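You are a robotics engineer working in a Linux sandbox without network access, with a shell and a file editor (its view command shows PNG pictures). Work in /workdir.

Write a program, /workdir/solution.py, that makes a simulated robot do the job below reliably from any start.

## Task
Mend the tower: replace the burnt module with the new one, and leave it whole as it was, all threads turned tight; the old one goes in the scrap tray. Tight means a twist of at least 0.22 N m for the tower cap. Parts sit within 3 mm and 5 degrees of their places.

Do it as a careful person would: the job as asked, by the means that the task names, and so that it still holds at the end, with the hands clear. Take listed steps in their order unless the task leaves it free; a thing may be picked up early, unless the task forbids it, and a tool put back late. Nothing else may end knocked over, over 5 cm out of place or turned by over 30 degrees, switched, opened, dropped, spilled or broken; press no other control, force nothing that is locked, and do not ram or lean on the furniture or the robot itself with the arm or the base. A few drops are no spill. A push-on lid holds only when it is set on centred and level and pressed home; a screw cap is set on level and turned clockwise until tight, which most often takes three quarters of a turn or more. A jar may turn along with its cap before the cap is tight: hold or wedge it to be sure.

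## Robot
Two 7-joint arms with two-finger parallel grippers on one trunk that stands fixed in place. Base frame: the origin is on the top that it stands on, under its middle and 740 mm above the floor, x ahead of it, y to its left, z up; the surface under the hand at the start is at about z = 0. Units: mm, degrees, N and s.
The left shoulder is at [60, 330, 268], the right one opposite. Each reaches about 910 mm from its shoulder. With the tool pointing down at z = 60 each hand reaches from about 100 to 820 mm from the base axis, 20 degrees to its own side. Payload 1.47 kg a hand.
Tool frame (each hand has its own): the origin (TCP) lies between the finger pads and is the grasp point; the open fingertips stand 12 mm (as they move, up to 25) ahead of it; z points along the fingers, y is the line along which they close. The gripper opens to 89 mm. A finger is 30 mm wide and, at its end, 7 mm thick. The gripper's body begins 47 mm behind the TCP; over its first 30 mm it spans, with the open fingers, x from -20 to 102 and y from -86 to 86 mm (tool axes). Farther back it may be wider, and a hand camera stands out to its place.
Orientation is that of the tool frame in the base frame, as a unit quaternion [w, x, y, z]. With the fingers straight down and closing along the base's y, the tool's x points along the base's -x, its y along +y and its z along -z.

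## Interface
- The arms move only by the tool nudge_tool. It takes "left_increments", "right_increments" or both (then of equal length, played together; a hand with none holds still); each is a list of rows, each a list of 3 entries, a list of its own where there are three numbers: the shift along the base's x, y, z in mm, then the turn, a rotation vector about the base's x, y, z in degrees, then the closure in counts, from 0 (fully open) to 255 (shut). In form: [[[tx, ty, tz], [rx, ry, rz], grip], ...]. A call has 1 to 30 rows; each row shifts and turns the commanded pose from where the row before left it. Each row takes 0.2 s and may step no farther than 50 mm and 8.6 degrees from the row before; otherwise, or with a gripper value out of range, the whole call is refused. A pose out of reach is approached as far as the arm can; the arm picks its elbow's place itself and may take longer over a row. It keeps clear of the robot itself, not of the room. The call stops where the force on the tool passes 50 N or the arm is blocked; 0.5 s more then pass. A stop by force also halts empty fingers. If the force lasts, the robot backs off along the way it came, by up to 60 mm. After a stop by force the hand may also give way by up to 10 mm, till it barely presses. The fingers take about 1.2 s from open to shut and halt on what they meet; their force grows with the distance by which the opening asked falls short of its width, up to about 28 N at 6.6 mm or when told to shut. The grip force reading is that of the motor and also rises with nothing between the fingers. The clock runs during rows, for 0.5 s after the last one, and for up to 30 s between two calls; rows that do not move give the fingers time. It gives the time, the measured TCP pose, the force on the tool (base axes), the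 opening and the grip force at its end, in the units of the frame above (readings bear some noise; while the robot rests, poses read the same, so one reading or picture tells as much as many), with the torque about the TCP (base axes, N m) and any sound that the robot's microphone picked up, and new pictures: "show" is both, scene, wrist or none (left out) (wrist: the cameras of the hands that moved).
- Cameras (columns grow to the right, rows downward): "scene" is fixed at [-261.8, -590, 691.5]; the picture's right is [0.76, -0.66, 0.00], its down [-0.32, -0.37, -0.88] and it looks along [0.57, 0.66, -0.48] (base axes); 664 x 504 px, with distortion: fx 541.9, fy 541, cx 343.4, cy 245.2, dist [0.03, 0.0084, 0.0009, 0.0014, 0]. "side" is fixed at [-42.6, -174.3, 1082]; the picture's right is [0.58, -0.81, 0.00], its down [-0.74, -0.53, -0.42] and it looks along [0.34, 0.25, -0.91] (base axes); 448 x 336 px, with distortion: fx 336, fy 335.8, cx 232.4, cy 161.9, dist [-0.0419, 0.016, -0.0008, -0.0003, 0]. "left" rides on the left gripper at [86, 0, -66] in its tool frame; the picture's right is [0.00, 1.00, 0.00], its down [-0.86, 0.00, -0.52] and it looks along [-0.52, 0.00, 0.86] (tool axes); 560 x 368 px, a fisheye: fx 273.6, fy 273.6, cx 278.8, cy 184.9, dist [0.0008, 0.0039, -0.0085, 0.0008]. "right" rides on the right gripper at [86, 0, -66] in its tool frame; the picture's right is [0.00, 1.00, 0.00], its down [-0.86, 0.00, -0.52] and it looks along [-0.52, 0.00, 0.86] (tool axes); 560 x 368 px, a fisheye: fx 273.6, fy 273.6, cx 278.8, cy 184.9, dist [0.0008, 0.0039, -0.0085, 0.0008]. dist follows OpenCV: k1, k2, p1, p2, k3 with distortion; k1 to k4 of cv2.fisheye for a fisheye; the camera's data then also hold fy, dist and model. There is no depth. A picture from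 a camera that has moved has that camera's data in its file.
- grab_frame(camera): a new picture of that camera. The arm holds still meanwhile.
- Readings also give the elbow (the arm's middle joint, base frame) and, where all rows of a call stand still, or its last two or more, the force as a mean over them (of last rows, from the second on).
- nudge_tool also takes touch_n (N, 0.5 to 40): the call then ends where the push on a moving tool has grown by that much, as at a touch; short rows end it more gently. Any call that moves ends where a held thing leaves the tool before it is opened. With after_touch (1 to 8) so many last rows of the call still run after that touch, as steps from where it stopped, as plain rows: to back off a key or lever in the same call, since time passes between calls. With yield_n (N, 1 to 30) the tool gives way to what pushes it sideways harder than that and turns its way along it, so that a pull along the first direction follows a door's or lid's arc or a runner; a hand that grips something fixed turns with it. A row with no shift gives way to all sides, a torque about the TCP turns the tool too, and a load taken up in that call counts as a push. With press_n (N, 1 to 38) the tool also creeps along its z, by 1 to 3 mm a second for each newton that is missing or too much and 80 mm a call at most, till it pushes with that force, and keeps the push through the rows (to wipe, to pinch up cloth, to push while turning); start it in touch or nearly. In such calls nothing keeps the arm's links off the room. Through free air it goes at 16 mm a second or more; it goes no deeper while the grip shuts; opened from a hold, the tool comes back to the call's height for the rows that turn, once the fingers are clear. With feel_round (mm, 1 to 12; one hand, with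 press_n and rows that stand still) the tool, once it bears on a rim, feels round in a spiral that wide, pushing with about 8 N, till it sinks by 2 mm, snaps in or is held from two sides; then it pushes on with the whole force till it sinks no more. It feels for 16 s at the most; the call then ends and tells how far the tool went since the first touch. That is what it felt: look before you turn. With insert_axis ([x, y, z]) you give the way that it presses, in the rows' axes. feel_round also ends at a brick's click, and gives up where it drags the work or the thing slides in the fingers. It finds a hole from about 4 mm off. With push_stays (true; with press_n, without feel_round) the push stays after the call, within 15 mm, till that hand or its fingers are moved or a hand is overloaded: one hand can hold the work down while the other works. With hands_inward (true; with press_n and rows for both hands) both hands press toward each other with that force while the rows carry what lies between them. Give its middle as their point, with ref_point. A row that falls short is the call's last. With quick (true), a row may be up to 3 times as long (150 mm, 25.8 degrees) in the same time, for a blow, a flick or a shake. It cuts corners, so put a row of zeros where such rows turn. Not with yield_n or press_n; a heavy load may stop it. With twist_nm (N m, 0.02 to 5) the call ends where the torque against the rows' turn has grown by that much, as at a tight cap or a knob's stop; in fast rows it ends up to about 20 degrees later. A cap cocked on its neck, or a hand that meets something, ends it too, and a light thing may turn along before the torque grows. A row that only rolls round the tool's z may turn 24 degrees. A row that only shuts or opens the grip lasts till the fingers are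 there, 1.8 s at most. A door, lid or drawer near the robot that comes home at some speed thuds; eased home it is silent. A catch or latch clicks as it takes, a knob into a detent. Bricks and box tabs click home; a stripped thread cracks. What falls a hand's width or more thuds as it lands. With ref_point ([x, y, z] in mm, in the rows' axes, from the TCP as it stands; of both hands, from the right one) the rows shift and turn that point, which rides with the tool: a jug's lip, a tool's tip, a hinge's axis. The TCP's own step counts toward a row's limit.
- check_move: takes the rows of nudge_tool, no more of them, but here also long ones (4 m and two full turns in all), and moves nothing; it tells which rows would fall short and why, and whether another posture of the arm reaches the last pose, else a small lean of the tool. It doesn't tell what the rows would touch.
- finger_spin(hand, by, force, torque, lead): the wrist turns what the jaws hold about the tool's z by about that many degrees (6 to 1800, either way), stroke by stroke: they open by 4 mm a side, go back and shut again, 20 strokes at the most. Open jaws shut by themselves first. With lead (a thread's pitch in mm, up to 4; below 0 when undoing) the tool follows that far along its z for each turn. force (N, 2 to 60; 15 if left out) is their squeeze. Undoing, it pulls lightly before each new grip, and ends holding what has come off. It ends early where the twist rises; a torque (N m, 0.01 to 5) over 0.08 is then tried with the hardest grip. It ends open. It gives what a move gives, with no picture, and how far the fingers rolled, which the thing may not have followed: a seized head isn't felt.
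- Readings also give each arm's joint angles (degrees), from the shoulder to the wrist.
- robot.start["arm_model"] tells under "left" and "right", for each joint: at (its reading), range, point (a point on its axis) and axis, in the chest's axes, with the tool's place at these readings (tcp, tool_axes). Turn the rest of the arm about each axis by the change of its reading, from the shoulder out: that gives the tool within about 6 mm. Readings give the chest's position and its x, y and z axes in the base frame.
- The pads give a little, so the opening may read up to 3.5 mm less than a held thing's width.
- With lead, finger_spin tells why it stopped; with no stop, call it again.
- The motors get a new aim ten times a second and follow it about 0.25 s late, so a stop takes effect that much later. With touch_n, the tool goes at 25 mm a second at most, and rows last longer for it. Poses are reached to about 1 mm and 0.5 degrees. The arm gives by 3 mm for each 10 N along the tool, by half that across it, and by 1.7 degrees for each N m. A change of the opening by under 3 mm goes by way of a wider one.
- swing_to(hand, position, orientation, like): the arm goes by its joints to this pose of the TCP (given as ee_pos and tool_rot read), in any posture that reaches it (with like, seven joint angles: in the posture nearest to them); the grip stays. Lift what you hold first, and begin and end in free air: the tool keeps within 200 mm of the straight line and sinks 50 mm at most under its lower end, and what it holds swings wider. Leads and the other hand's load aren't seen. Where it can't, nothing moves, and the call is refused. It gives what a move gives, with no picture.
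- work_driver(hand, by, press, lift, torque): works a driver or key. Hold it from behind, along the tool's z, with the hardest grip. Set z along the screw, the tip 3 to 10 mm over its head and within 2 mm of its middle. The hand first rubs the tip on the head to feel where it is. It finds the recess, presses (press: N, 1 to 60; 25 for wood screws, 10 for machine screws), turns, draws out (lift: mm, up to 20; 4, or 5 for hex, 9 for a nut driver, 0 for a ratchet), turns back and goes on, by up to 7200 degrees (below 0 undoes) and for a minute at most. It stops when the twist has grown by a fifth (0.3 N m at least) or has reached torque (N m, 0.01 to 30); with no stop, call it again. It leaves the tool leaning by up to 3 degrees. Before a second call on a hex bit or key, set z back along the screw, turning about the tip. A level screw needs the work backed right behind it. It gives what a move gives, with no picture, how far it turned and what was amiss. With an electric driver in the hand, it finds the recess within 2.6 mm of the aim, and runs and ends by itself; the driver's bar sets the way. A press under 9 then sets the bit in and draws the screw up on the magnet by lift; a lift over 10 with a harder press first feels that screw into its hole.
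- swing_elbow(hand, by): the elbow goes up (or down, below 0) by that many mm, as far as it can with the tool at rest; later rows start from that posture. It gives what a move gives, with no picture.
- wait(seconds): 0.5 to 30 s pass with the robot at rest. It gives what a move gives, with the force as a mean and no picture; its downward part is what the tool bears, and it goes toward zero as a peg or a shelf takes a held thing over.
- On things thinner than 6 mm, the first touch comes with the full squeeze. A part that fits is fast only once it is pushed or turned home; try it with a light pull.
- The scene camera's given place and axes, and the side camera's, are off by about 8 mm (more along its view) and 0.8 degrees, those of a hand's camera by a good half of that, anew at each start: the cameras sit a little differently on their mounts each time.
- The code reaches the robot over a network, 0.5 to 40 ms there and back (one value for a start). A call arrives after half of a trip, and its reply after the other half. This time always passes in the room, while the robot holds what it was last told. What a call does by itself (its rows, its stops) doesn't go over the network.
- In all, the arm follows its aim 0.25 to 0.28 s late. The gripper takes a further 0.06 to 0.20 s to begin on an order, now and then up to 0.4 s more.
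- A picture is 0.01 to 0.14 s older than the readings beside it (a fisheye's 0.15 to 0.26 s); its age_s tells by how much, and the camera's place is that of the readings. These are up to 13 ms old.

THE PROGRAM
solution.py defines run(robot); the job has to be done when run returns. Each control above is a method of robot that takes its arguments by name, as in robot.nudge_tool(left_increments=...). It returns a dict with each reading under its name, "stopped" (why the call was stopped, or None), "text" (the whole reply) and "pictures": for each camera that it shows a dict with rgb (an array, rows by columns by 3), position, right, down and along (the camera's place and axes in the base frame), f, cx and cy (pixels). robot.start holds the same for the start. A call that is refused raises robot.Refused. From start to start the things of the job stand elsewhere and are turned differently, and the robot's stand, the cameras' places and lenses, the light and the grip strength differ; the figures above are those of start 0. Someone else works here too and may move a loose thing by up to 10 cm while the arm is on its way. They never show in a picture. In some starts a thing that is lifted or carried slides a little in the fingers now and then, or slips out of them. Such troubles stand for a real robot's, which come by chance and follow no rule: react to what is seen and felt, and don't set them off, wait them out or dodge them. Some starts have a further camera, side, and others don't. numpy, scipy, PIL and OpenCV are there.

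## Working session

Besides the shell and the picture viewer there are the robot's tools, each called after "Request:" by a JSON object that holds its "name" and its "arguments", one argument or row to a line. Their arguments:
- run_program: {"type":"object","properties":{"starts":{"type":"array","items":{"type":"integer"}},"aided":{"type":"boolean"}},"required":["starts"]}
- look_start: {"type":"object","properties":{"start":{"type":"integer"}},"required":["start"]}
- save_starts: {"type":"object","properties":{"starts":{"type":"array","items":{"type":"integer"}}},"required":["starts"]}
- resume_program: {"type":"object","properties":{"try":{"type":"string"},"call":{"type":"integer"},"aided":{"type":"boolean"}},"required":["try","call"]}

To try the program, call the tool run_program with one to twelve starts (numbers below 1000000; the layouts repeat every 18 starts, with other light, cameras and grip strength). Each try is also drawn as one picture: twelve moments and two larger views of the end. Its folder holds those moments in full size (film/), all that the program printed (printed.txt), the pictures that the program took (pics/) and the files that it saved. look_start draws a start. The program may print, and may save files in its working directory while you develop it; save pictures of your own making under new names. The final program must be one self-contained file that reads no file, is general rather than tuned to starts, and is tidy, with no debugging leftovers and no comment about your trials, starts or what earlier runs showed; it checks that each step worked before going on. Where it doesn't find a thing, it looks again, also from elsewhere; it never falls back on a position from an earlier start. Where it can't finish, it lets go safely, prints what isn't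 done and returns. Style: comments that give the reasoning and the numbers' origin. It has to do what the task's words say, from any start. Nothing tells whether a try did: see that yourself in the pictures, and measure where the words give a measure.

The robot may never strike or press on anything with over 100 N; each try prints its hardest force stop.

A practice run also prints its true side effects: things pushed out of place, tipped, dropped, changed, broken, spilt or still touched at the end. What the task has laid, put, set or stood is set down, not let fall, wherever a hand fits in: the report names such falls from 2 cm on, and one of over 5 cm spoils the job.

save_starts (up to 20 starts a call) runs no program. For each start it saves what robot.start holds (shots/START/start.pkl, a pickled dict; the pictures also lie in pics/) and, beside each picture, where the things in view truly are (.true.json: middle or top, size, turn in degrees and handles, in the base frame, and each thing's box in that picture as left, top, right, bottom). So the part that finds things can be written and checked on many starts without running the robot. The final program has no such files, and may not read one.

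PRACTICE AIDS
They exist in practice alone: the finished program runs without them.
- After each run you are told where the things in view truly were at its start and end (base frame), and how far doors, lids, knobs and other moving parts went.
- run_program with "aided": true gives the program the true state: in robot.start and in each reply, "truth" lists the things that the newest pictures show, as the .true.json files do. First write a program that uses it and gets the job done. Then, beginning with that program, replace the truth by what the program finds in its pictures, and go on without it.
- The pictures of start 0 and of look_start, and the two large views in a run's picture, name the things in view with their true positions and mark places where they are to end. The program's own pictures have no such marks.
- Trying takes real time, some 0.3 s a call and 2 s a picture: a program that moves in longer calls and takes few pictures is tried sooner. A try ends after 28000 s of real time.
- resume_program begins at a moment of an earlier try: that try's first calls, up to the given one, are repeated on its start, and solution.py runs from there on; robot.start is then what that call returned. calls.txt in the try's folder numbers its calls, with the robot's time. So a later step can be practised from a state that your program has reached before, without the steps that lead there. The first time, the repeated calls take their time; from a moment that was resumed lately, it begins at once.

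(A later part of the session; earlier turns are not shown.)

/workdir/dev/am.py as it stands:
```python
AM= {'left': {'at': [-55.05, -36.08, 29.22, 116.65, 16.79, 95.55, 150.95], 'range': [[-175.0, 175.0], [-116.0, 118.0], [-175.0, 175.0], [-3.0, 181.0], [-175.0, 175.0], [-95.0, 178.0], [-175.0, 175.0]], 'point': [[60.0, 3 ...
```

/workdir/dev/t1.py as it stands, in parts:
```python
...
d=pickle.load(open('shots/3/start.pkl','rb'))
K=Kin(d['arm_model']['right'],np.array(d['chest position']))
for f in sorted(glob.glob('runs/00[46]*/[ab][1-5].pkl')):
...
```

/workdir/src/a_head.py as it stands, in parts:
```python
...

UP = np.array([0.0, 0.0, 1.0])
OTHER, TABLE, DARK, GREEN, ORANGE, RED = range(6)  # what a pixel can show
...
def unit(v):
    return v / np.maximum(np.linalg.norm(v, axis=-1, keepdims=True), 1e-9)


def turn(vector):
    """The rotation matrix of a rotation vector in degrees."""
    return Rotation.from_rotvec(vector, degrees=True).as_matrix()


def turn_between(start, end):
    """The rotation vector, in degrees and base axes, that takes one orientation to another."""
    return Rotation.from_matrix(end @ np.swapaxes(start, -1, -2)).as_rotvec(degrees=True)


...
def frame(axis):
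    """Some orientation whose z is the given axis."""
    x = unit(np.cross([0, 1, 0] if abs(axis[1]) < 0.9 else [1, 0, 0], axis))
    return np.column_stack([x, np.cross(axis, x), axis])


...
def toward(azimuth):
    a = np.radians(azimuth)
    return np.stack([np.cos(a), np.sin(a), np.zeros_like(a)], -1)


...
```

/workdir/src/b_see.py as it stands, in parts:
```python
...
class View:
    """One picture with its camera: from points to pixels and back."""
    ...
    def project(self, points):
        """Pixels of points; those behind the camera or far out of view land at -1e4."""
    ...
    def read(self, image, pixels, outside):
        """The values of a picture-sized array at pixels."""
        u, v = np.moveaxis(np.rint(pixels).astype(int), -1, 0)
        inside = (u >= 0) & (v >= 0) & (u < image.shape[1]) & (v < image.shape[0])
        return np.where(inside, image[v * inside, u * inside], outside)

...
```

View /workdir/v/m.png

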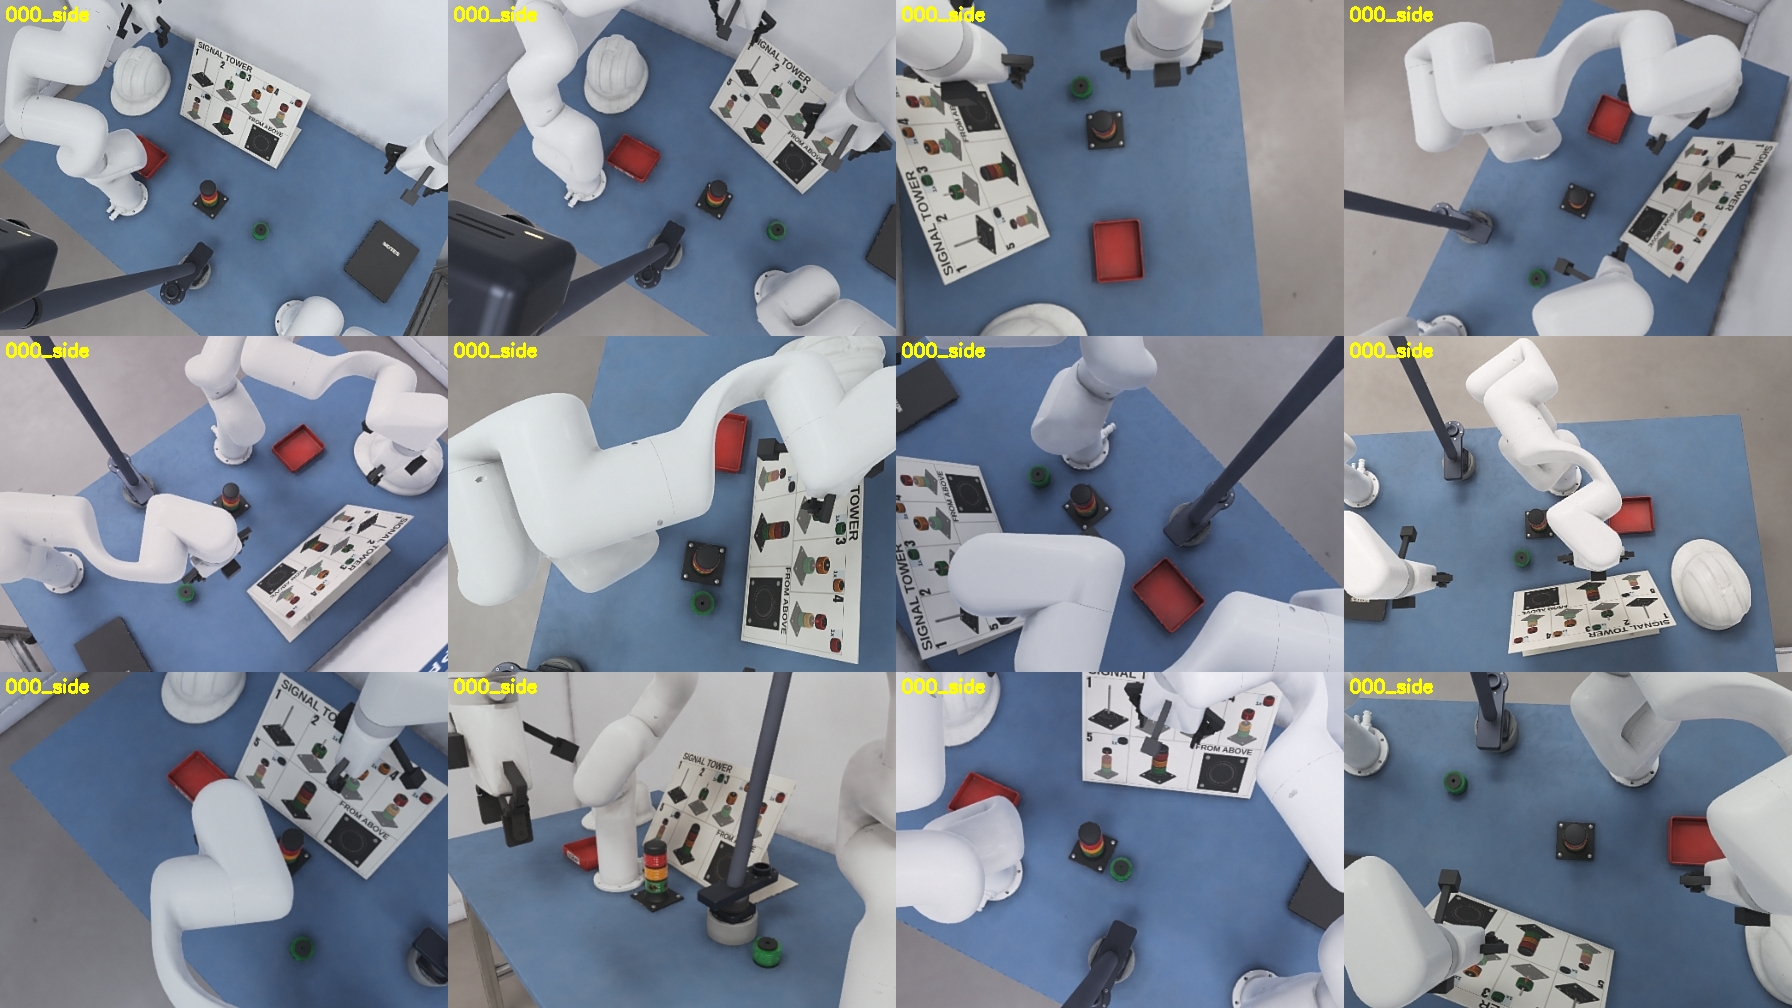

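View /workdir/v/m2.png

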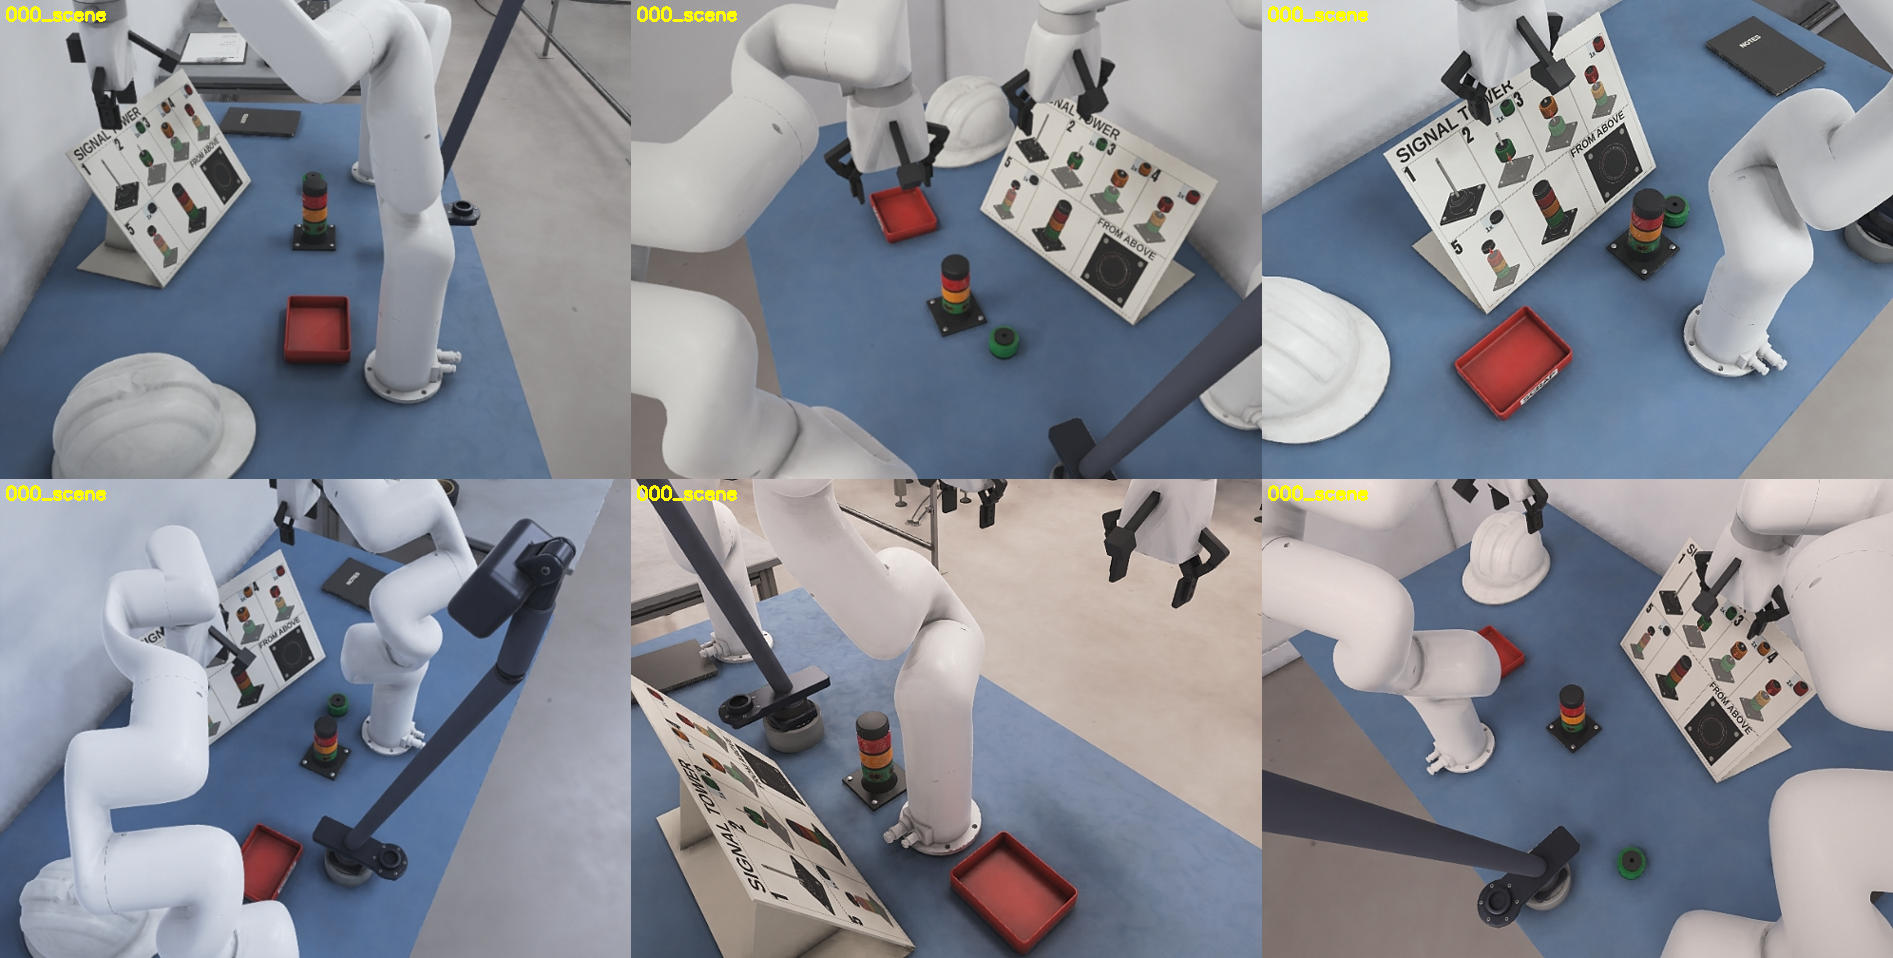

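```bash
cd /workdir && cat dev/t5.py dev/t6.py && cat > dev/t7.py <<'E'
# carve the hand (tool frame) and the mast (base frame) from all saved starts
exec(open('src/a_head.py').read()); exec(open('src/b_see.py').read())
import pickle,glob
G=np.stack(np.meshgrid(np.arange(-90,131,3.),np.arange(-111,112,3.),np.arange(-200,41,3.),indexing='ij'),-1)
M=np.stack(np.meshgrid(np.arange(-360,121,6.),np.arange(-120,121,6.),np.arange(0,960,6.),indexing='ij'),-1)
hg=np.zeros(G.shape[:3]);hm=np.zeros(M.shape[:3]);dg=hg.copy();dm=hm.copy();ng=hg.copy();nm=hm.copy()
for f in glob.glob('shots/*/start.pkl'):
    d=pickle.load(open(f,'rb'))
    for c in('scene','side'):
        v=View(d['pictures'][c])
        l=v.read(v.labels,v.project(M),9); hm+=l==TABLE; dm+=(l==OTHER); nm+=l!=9
        for h in('left','right'):
            q=d[h+'_tool_rot'];R=Rotation.from_quat(q[1:]+q[:1]).as_matrix()
            l=v.read(v.labels,v.project(G@R.T+d[h+'_ee_pos']),9); hg+=l==TABLE; dg+=l==DARK; ng+=l!=9
np.savez('/tmp/carve.npz',hg=hg,hm=hm,dg=dg,dm=dm,ng=ng,nm=nm)
s=1-(hm+dm)/np.maximum(nm,1)
for k in range(0,160,5):
    a=np.where(nm[:,:,k]>2,s[:,:,k],0); m=a>=a.max()-.05
    print(k*6,M[:,:,k][m].mean(0).round(0)[:2],a.max().round(2),m.sum(),nm[:,:,k][m].mean().round(0))
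E
python3 dev/t7.py; ls runs/*/pics | head -60
```

```text
exec(open('src/a_head.py').read()); exec(open('src/b_see.py').read())
Rot=Rotation; exec(open('dev/kin.py').read())
import pickle,glob,os
np.set_printoptions(suppress=True,precision=2,linewidth=200)
g=np.arange(-200,201,6.); G=np.stack(np.meshgrid(g,g,g,indexing='ij'),-1).reshape(-1,3)
def frames(P,A):
    up=unit(P[2]-P[1]); fore=unit(np.sign(A[4]@(P[4]-P[3]))*A[4]); 
    mk=lambda o,y,z:(o,np.column_stack([np.cross(y,z),y,z]))
    return [mk(P[1]-[0,0,70],A[1],UP),mk(P[1]+100*up,A[1],up),mk(P[2]-50*up,A[3],up),mk(P[4]-280*fore,A[3],fore),mk(P[4]-80*fore,A[5],fore),mk(P[4],A[5],unit(P[6]-P[4])@A[6]/abs(unit(P[6]-P[4])@A[6])*A[6])]
hit=np.zeros((2,8,len(G))); 
for f in glob.glob('shots/*/start.pkl'):
    d=pickle.load(open(f,'rb')); V=[View(p) for c,p in d['pictures'].items() if c in('scene','side')]
    for hi,h in enumerate(('left','right')):
        m=d['arm_model'][h]; F=frames(np.array(m['point'])+[0,0,268],np.array(m['axis']))+[(np.array([0,0,150. if hi==0 else 600]),np.eye(3))]
        for v in V:
            for i,(o,R) in enumerate(F):
                hit[hi,i]+=v.read(v.labels,v.project(o+G@R.T),0)==TABLE
np.save('dev/hit.npy',hit)
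for h in('left','right'):
    K=Kin(d['arm_model'][h],np.array([0,0,268.])); t,R,P,A=K.fk(np.zeros(7)); print(h,t,R.ravel(),P[0].round(0).tolist(),A[0].round(0).tolist())
import numpy as np,cv2
H=np.load('dev/hit.npy').reshape(2,8,67,67,67)
rows=[]
for hi in (0,1):
  for ax in (0,1):
    ims=[]
    for i in range(7):
        m=H[hi,i].min(ax).T[::-1]
        im=cv2.applyColorMap(np.uint8(np.clip(m/8,0,1)*255),cv2.COLORMAP_VIRIDIS); im=cv2.resize(im,(268,268),interpolation=0)
        for k in range(-150,151,50):
            p=int((k+200)/6*4+2); c=(0,0,255) if k==0 else (128,128,128); im[:,p]=c; im[267-p]=c
        cv2.putText(im,f'{"LR"[hi]}{i+1} {"yx"[ax]}-z',(3,14),0,.5,(0,0,0),2); im[:,0]=0; im[0]=0; ims.append(im)
    rows.append(np.hstack(ims))
cv2.imwrite('v/m.png',np.vstack(rows))
0 [-14.   6.] 0.9 22 99.0
30 [-6.  6.] 0.89 82 100.0
60 [-4.  3.] 0.89 74 101.0
90 [-26.  -5.] 0.89 82 99.0
120 [-10.  -1.] 0.89 29 100.0
150 [-5.  3.] 0.8 16 101.0
180 [-21.  -1.] 0.8 9 100.0
210 [-30.  -0.] 0.78 12 99.0
240 [-39.  -3.] 0.83 4 94.0
270 [-44.  -1.] 0.82 5 92.0
300 [-50.  -1.] 0.82 5 92.0
330 [-62.  -1.] 0.81 5 87.0
360 [-69.  -3.] 0.84 4 82.0
390 [-75.   0.] 0.81 6 80.0
420 [-84.  -6.] 0.86 1 77.0
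450 [-90.  -3.] 0.8 8 71.0
480 [-98.  -1.] 0.81 6 63.0
510 [-107.   -2.] 0.82 9 57.0
540 [-111.    0.] 0.88 4 52.0
570 [-123.   -5.] 0.85 9 40.0
600 [-130.   -4.] 0.91 8 33.0
630 [-139.   -3.] 0.96 7 26.0
660 [-147.   -3.] 1.0 8 21.0
690 [-211.   20.] 1.0 8 13.0
720 [-225.   37.] 1.0 9 9.0
750 [-225.   36.] 1.0 11 7.0
780 [-145.    9.] 1.0 31 11.0
810 [-133.    1.] 1.0 61 9.0
840 [-134.   -5.] 1.0 64 8.0
870 [-139.    4.] 1.0 14 7.0
900 [-143.  -42.] 1.0 5 5.0
930 [-170.  -94.] 0.75 5 4.0
runs/002_start13/pics:
000_left.json
000_left.png
000_right.json
000_right.png
000_scene.json
000_scene.png
000_side.json
000_side.png

runs/004_start3/pics:
000_left.json
000_left.png
000_right.json
000_right.png
000_scene.json
000_scene.png
000_side.json
000_side.png
002_right.json
002_right.png
005_right.json
005_right.png
008_right.json
008_right.png
011_right.json
011_right.png
014_right.json
014_right.png
016_right.json
016_right.png
018_right.json
018_right.png
022_right.json
022_right.png
024_right.json
024_right.png
026_right.json
026_right.png
027_scene.json
027_scene.png
030_right.json
030_right.png

runs/005_start3/pics:
031_right.json
031_right.png
055_right.json
055_right.png
057_right.json
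057_right.png
064_right.json
064_right.png
067_right.json
067_right.png
069_right.json
069_right.png
073_right.json
073_right.png
075_right.json
```

```bash
cd /workdir && cat > dev/t8.py <<'E'
import numpy as np,cv2
D=np.load('/tmp/carve.npz'); hg=D['hg']
ims=[]
def show(m,x0,y0,name):
    im=cv2.applyColorMap(np.uint8(np.clip(m/10,0,1)*255),cv2.COLORMAP_VIRIDIS); im=cv2.resize(im,None,fx=7,fy=7,interpolation=0)
    for k in range(-200,201,20):
        p=int((k-x0)/3*7+3); 
        if 0<=p<im.shape[1]: im[:,p]=(0,0,255) if k==0 else 128; cv2.putText(im,str(k),(p,12),0,.35,(0,0,0))
        p=int((k-y0)/3*7+3)
        if 0<=p<im.shape[0]: im[p]=(0,0,255) if k==0 else 128; cv2.putText(im,str(k),(0,p),0,.35,(0,0,0))
    o=np.zeros((570,540,3),np.uint8); o[:im.shape[0],:im.shape[1]]=im; ims.append(o)
show(hg.min(1).T,-90,-200,'xz'); show(hg.min(0).T,-111,-200,'yz'); show(hg[:,:,15:].min(2).T,-90,-111,'xy')
cv2.imwrite('v/m.png',np.hstack(ims))
E
python3 dev/t8.py; ls runs/*/pics/*scene* runs/*/film/* | head -80 | tr '\n' ' '
```

```text
runs/002_start13/pics/000_scene.json runs/002_start13/pics/000_scene.png runs/004_start3/film/00_0s.png runs/004_start3/film/01_6s.png runs/004_start3/film/02_6s.png runs/004_start3/film/03_11s.png runs/004_start3/film/04_11s.png runs/004_start3/film/05_17s.png runs/004_start3/film/06_17s.png runs/004_start3/film/07_20s.png runs/004_start3/film/08_20s.png runs/004_start3/film/09_85s.png runs/004_start3/film/10_85s.png runs/004_start3/film/11_85s.png runs/004_start3/pics/000_scene.json runs/004_start3/pics/000_scene.png runs/004_start3/pics/027_scene.json runs/004_start3/pics/027_scene.png runs/005_start3/film/00_0s.png runs/005_start3/film/01_6s.png runs/005_start3/film/02_17s.png runs/005_start3/film/03_85s.png runs/005_start3/film/04_96s.png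 runs/005_start3/film/05_104s.png runs/005_start3/film/06_118s.png runs/005_start3/film/07_125s.png runs/005_start3/film/08_141s.png runs/005_start3/film/09_149s.png runs/005_start3/film/10_157s.png runs/005_start3/film/11_157s.png runs/005_start3/pics/092_scene.json runs/005_start3/pics/092_scene.png runs/006_start3/film/00_85s.png runs/006_start3/film/01_91s.png runs/006_start3/film/02_103s.png runs/006_start3/film/03_109s.png runs/006_start3/film/04_115s.png runs/006_start3/film/05_121s.png runs/006_start3/film/06_136s.png runs/006_start3/film/07_143s.png runs/006_start3/film/08_151s.png runs/006_start3/film/09_159s.png runs/006_start3/film/10_170s.png runs/006_start3/film/11_170s.png runs/006_start3/pics/107_scene.json runs/006_start3/pics/107_scene.png runs/007_start3/film/00_85s.png runs/007_start3/film/01_97s.png runs/007_start3/film/02_109s.png runs/007_start3/film/03_128s.png runs/007_start3/film/04_143s.png runs/007_start3/film/05_160s.png runs/007_start3/film/06_171s.png runs/007_start3/film/07_191s.png runs/007_start3/film/08_213s.png runs/007_start3/film/09_254s.png runs/007_start3/film/10_271s.png runs/007_start3/film/11_289s.png runs/007_start3/pics/108_scene.json runs/007_start3/pics/108_scene.png runs/007_start3/pics/185_scene.json runs/007_start3/pics/185_scene.png runs/008_start3/film/00_85s.png runs/008_start3/film/01_97s.png runs/008_start3/film/02_109s.png runs/008_start3/film/03_121s.png runs/008_start3/film/04_136s.png runs/008_start3/film/05_154s.png runs/008_start3/film/06_175s.png runs/008_start3/film/07_199s.png runs/008_start3/film/08_223s.png runs/008_start3/film/09_248s.png runs/008_start3/film/10_276s.png runs/008_start3/film/11_304s.png runs/009_start0/film/00_0s.png runs/009_start0/film/01_0s.png runs/009_start0/film/02_6s.png runs/009_start0/film/03_6s.png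 runs/009_start0/film/04_12s.png runs/009_start0/film/05_12s.png 
```

View /workdir/v/m.png

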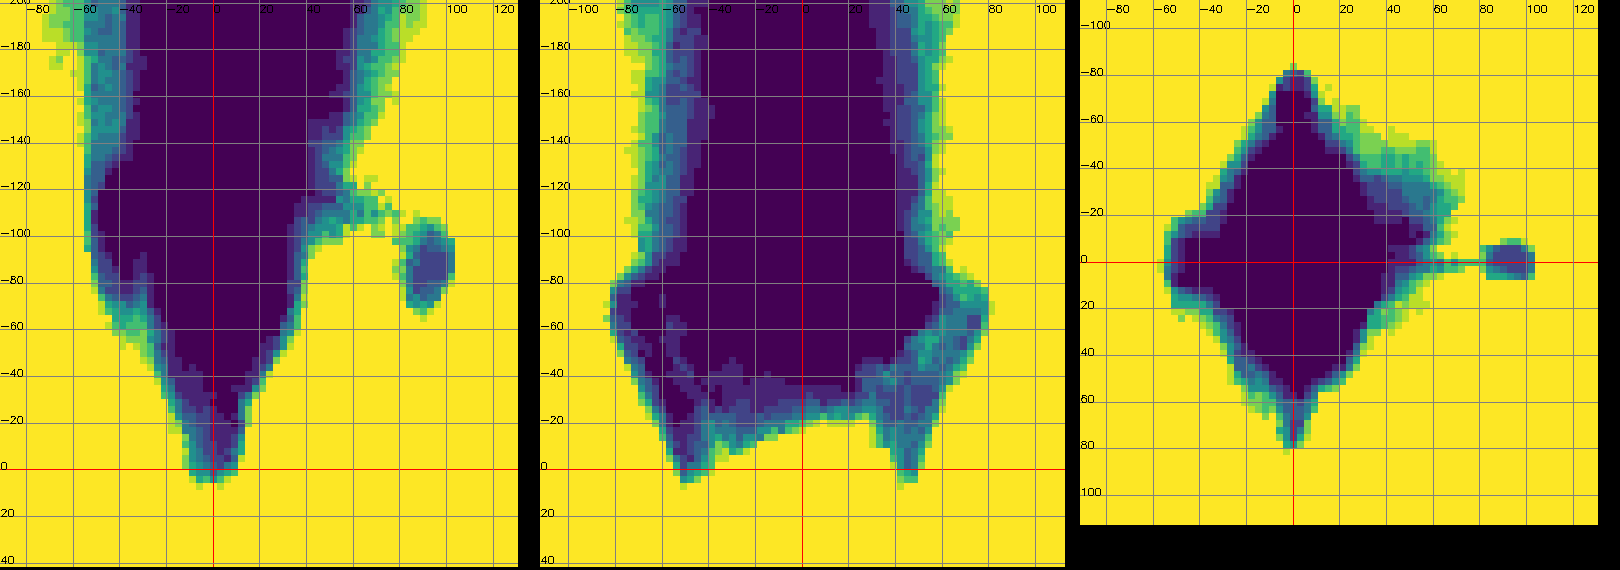

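```bash
cd /workdir && cat > src/c_body.py <<'E'

# ------------------------------------------------------------------------------ the robot's body

# Rods with round ends (one end, other end, radius) that cover the robot's outline in pictures.
# LINKS are those of the left arm at zero angles, from its shoulder; the right arm mirrors them.
LINKS = [[((0, 0, -235), (0, 0, -60), 50), ((-50, 0, -240), (-85, 0, -240), 27)],
         [((0, 0, -15), (0, 0, -15), 54)],
         [((0, -65, 0), (0, -65, 125), 50), ((0, -65, 125), (0, 0, 170), 48)],
         [((0, 0, 170), (0, 0, 225), 48), ((0, 0, 225), (53, 0, 293), 48)],
         [((53, 80, 293), (-25, 80, 370), 48), ((-25, 80, 370), (-25, 0, 400), 45)],
         [((-25, 0, 400), (-25, 0, 480), 42), ((-25, 10, 500), (-25, 65, 560), 30),
          ((-25, 65, 560), (-25, 55, 635), 34)],
         [((-25, -10, 635), (-101, -10, 635), 46), ((-101, 0, 660), (-101, 0, 735), 47)]]
HAND = [((0, 0, -125), (0, 0, -90), 41), ((0, -25, -68), (0, 25, -68), 22),    # body, palm
        ((95, 0, -84), (95, 0, -84), 24), ((80, 0, -102), (45, 0, -130), 12),  # camera, strut
        ((-38, 0, -90), (-38, 0, -120), 25)]                                   # box opposite
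HAND += [rod for y in (-1, 1) for rod in (                     # fingers, opened to about 75 mm
    ((0, 64 * y, -58), (0, 45 * y, -85), 18), ((0, 58 * y, -42), (0, 48 * y, -22), 16),
    ((-7, 41 * y, -8), (-7, 41 * y, 12), 8), ((7, 41 * y, -8), (7, 41 * y, 12), 8))]
MAST = [((0, 0, 10), (0, 0, 55), 52), ((30, 0, 100), (-80, 0, 100), 36),
        ((-7, 0, 130), (-185, 0, 800), 20), ((-140, -50, 830), (-140, 50, 830), 60)]
LEVER = 300.0  # mm that count as one radian; with it the sums below follow the robot's own moves


def balls_of(rods):
    """Rows of x, y, z, radius that stand closely enough to fill the rods."""
    return np.array([(*centre, radius) for a, b, radius in rods for centre in np.linspace(
        a, b, 1 + int(np.ceil(np.linalg.norm(np.subtract(a, b)) / radius)))])


def gap_between(balls, others):
    """The least gap for each posture; the others are given per posture, or once for all."""
    a, b = np.float32(balls), np.swapaxes(np.float32(others), -1, -2)
    square = ((a[..., :3] ** 2).sum(-1, keepdims=True) - 2 * a[..., :3] @ b[..., :3, :]
              + (b[..., :3, :] ** 2).sum(-2, keepdims=True))
    return (np.sqrt(np.abs(square)) - a[..., 3:] - b[..., 3:, :]).min((-1, -2))


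class Chain:
    """The geometry of one arm. Postures are rows of seven joint angles, many at a time."""

    def __init__(self, start, side):
        model = start["arm_model"][side]
        self.limits = np.array(model["range"], float).T
        self.points = np.array(model["point"]) + start["chest position"]
        self.axes = unit(np.array(model["axis"], float))
        self.tcp = np.array(model["tcp"]) + start["chest position"]
        self.tool = Rotation.from_matrix(np.transpose(model["tool_axes"])).as_matrix()
        # The model is given at the start's angles; turning those back restates it at zero.
        at_zero = self.forward(-np.array([model["at"]]))
        self.tcp, self.tool, self.points, self.axes, _ = (value[0] for value in at_zero)
        self.shoulder = self.points[0]
        links = [balls_of(rods) * [1, 1 if side == "left" else -1, 1, 1] for rods in LINKS]
        self.link_balls = np.vstack(links) + [*self.shoulder, 0]
        self.link_of = np.repeat(np.arange(7), [len(link) for link in links])
        self.hand_balls = balls_of(HAND)

    def forward(self, postures):
        """TCP, tool axes, and each joint's point, axis and the turn of the link after it."""
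        turned, shift = np.tile(np.eye(3), (len(postures), 1, 1)), np.zeros((len(postures), 3))
        points, axes, turns = [], [], []
        for point, axis, angles in zip(self.points, self.axes, postures.T):
            points.append(turned @ point + shift)
            axes.append(turned @ axis)
            turned = turned @ turn(angles[:, None] * axis)
            turns.append(turned)
            shift = points[-1] - turned @ point
        return (turned @ self.tcp + shift, turned @ self.tool,
                np.stack(points, 1), np.stack(axes, 1), np.stack(turns, 1))

    def jacobian(self, postures):
        tcp, tool, points, axes, _ = self.forward(postures)
        rows = np.concatenate([np.cross(axes, tcp[:, None] - points) / LEVER, axes], 2)
        return tcp, tool, np.swapaxes(rows, 1, 2)

    def solve(self, postures, position, orientation, rounds):
        """Go toward poses with the least joint motion, as the robot does; also tells who arrived."""
        for _ in range(rounds):
            tcp, tool, jacobian = self.jacobian(postures)
            error = np.hstack([(position - tcp) / LEVER, np.radians(turn_between(tool, orientation))])
            normal = jacobian @ np.swapaxes(jacobian, 1, 2) + 1e-3 * np.eye(6)
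            step = np.degrees((jacobian * np.linalg.solve(normal, error[..., None])).sum(1))
            step /= np.maximum(1, np.abs(step).max(1, keepdims=True) / 25)
            postures = (postures + step + 180) % 360 - 180
        return postures, np.linalg.norm(error, axis=1) * LEVER < 1

    def slack(self, postures):
        """Degrees to the nearest joint limit."""
        return np.minimum(postures - self.limits[0], self.limits[1] - postures).min(1)

    def agility(self, postures):
        """Near zero where the arm is stretched or folded so that it cannot go some way."""
        return np.linalg.svd(self.jacobian(postures)[2], compute_uv=False)[:, -1]

    def balls(self, postures, load=NO_BALLS):
        """The balls that cover the arm: links first, then the hand and what it holds."""
        tcp, tool, points, _, turns = self.forward(postures)
        joint, moves = self.link_of - 1, self.link_of[:, None] > 0
        links, hand = self.link_balls, np.vstack([self.hand_balls, load])
        moved = np.einsum("nbij,bj->nbi", turns[:, joint], links[:, :3] - self.points[joint])
        centres = np.hstack([np.where(moves, moved + points[:, joint], links[:, :3]),
                             tcp[:, None] + hand[:, :3] @ np.swapaxes(tool, 1, 2)])
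        return np.dstack([centres, np.tile(np.r_[links[:, 3], hand[:, 3]], (len(postures), 1))])
E
sed -i 's/^UP = np.array(\[0.0, 0.0, 1.0\])/UP, NO_BALLS = np.array([0.0, 0.0, 1.0]), np.zeros((0, 4))/' src/a_head.py
cat > dev/ld.py <<'E'
import glob,pickle,sys,json,time
for _f in sorted(glob.glob('/workdir/src/*.py')): exec(compile(open(_f).read(),_f,'exec'))
np.set_printoptions(suppress=True,precision=2,linewidth=200)
def start(s): return pickle.load(open(f'/workdir/shots/{s}/start.pkl','rb'))
def truth(s):
    T={}
    for k in (s,s%18,s%18+18):
      for f in glob.glob(f'/workdir/shots/{k}/pics/*.true.json'):
        for t in json.load(open(f))['things']: T[t['name']]=t
    return T
E
cat > dev/t9.py <<'E'
exec(open('dev/ld.py').read())
ims=[]
for a in sys.argv[1:]:
    s,c=a.split(':'); d=start(int(s)); v=View(d['pictures'][c]); k=900/v.rgb.shape[1]
    im=cv2.resize(v.rgb[:,:,::-1].astype(np.uint8),None,fx=k,fy=k,interpolation=cv2.INTER_CUBIC)
    B=[Chain(d,h).balls(np.array([d[h+'_joint angles']]))[0] for h in('left','right')]+[balls_of(MAST)]
    for b,col in zip(B,((0,0,255),(0,160,0),(0,255,255))):
        m=np.zeros(im.shape[:2],np.uint8)
        for x in b:
            ring=x[:3]+x[3]*toward(np.arange(0,360,20.))@frame(unit(x[:3]-v.position)).T
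            p=v.project(ring)
            if p.min()>-5000: cv2.fillPoly(m,[np.int32(p*k)],1)
        cv2.drawContours(im,cv2.findContours(m,cv2.RETR_LIST,cv2.CHAIN_APPROX_NONE)[0],-1,col,1)
    ims.append(im[:670])
print(len(B[0]),len(B[2]))
cv2.imwrite('v/m.png',np.vstack([np.hstack(ims[i:i+2]) for i in range(0,len(ims),2)]))
E
python3 dev/t9.py 3:side 10:side 8:scene 13:scene
```

```text
89 46
```

View /workdir/v/m.png

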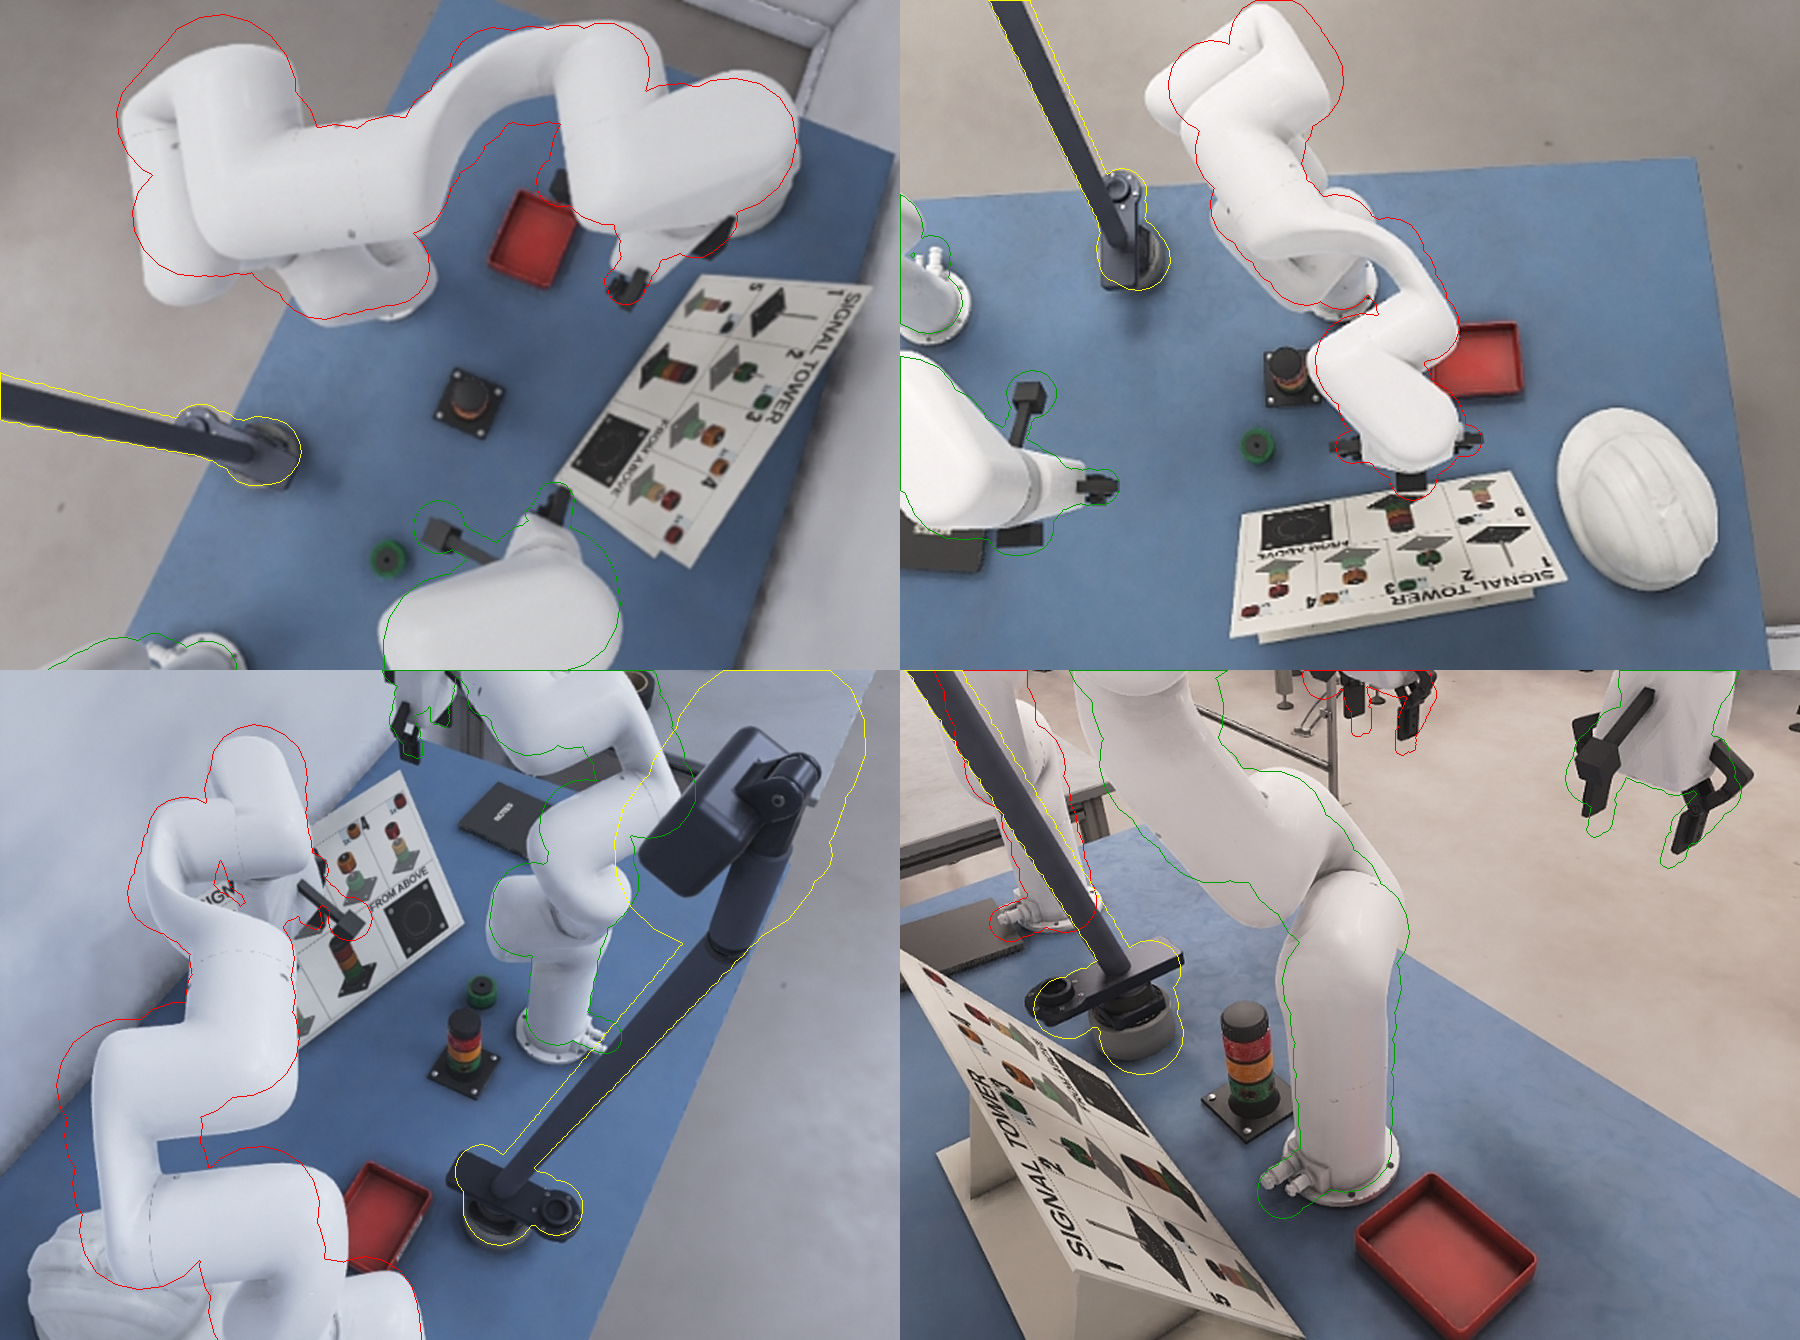

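```bash
cd /workdir && python3 - <<'E'
s=open('src/c_body.py').read()
a=s.index('LINKS = '); b=s.index('HAND = ')
s=s[:a]+'''LINKS = [[((0, 0, -235), (0, 0, -60), 50), ((-50, 0, -240), (-85, 0, -240), 27)],
         [((0, 20, -10), (0, 20, -10), 54)],
         [((0, -65, -5), (0, -65, 130), 52), ((0, -65, 130), (0, 0, 130), 50)],
         [((0, 0, 165), (0, 0, 240), 48), ((0, 0, 240), (53, 0, 293), 46)],
         [((53, 50, 293), (53, 85, 293), 42), ((53, 85, 293), (-25, 85, 370), 40),
          ((-25, 85, 370), (-25, 0, 370), 45)],
         [((-25, 0, 400), (-25, 0, 480), 42), ((-25, 10, 500), (-25, 65, 560), 30),
          ((-25, 65, 560), (-25, 55, 635), 34)],
         [((-25, -10, 635), (-101, -10, 635), 48), ((-101, 0, 660), (-101, 0, 735), 47)]]
'''+s[b:]
s=s.replace("((-7, 0, 130), (-185, 0, 800), 20), ((-140, -50, 830), (-140, 50, 830), 60)","((-7, 0, 130), (-185, 0, 800), 20), ((-140, -35, 815), (-140, 35, 815), 45)")
open('src/c_body.py','w').write(s)
E
python3 dev/t9.py 3:side 7:side 8:scene 17:scene; cp v/m.png v/m2.png; python3 dev/t6.py
```

```text
91 46
```

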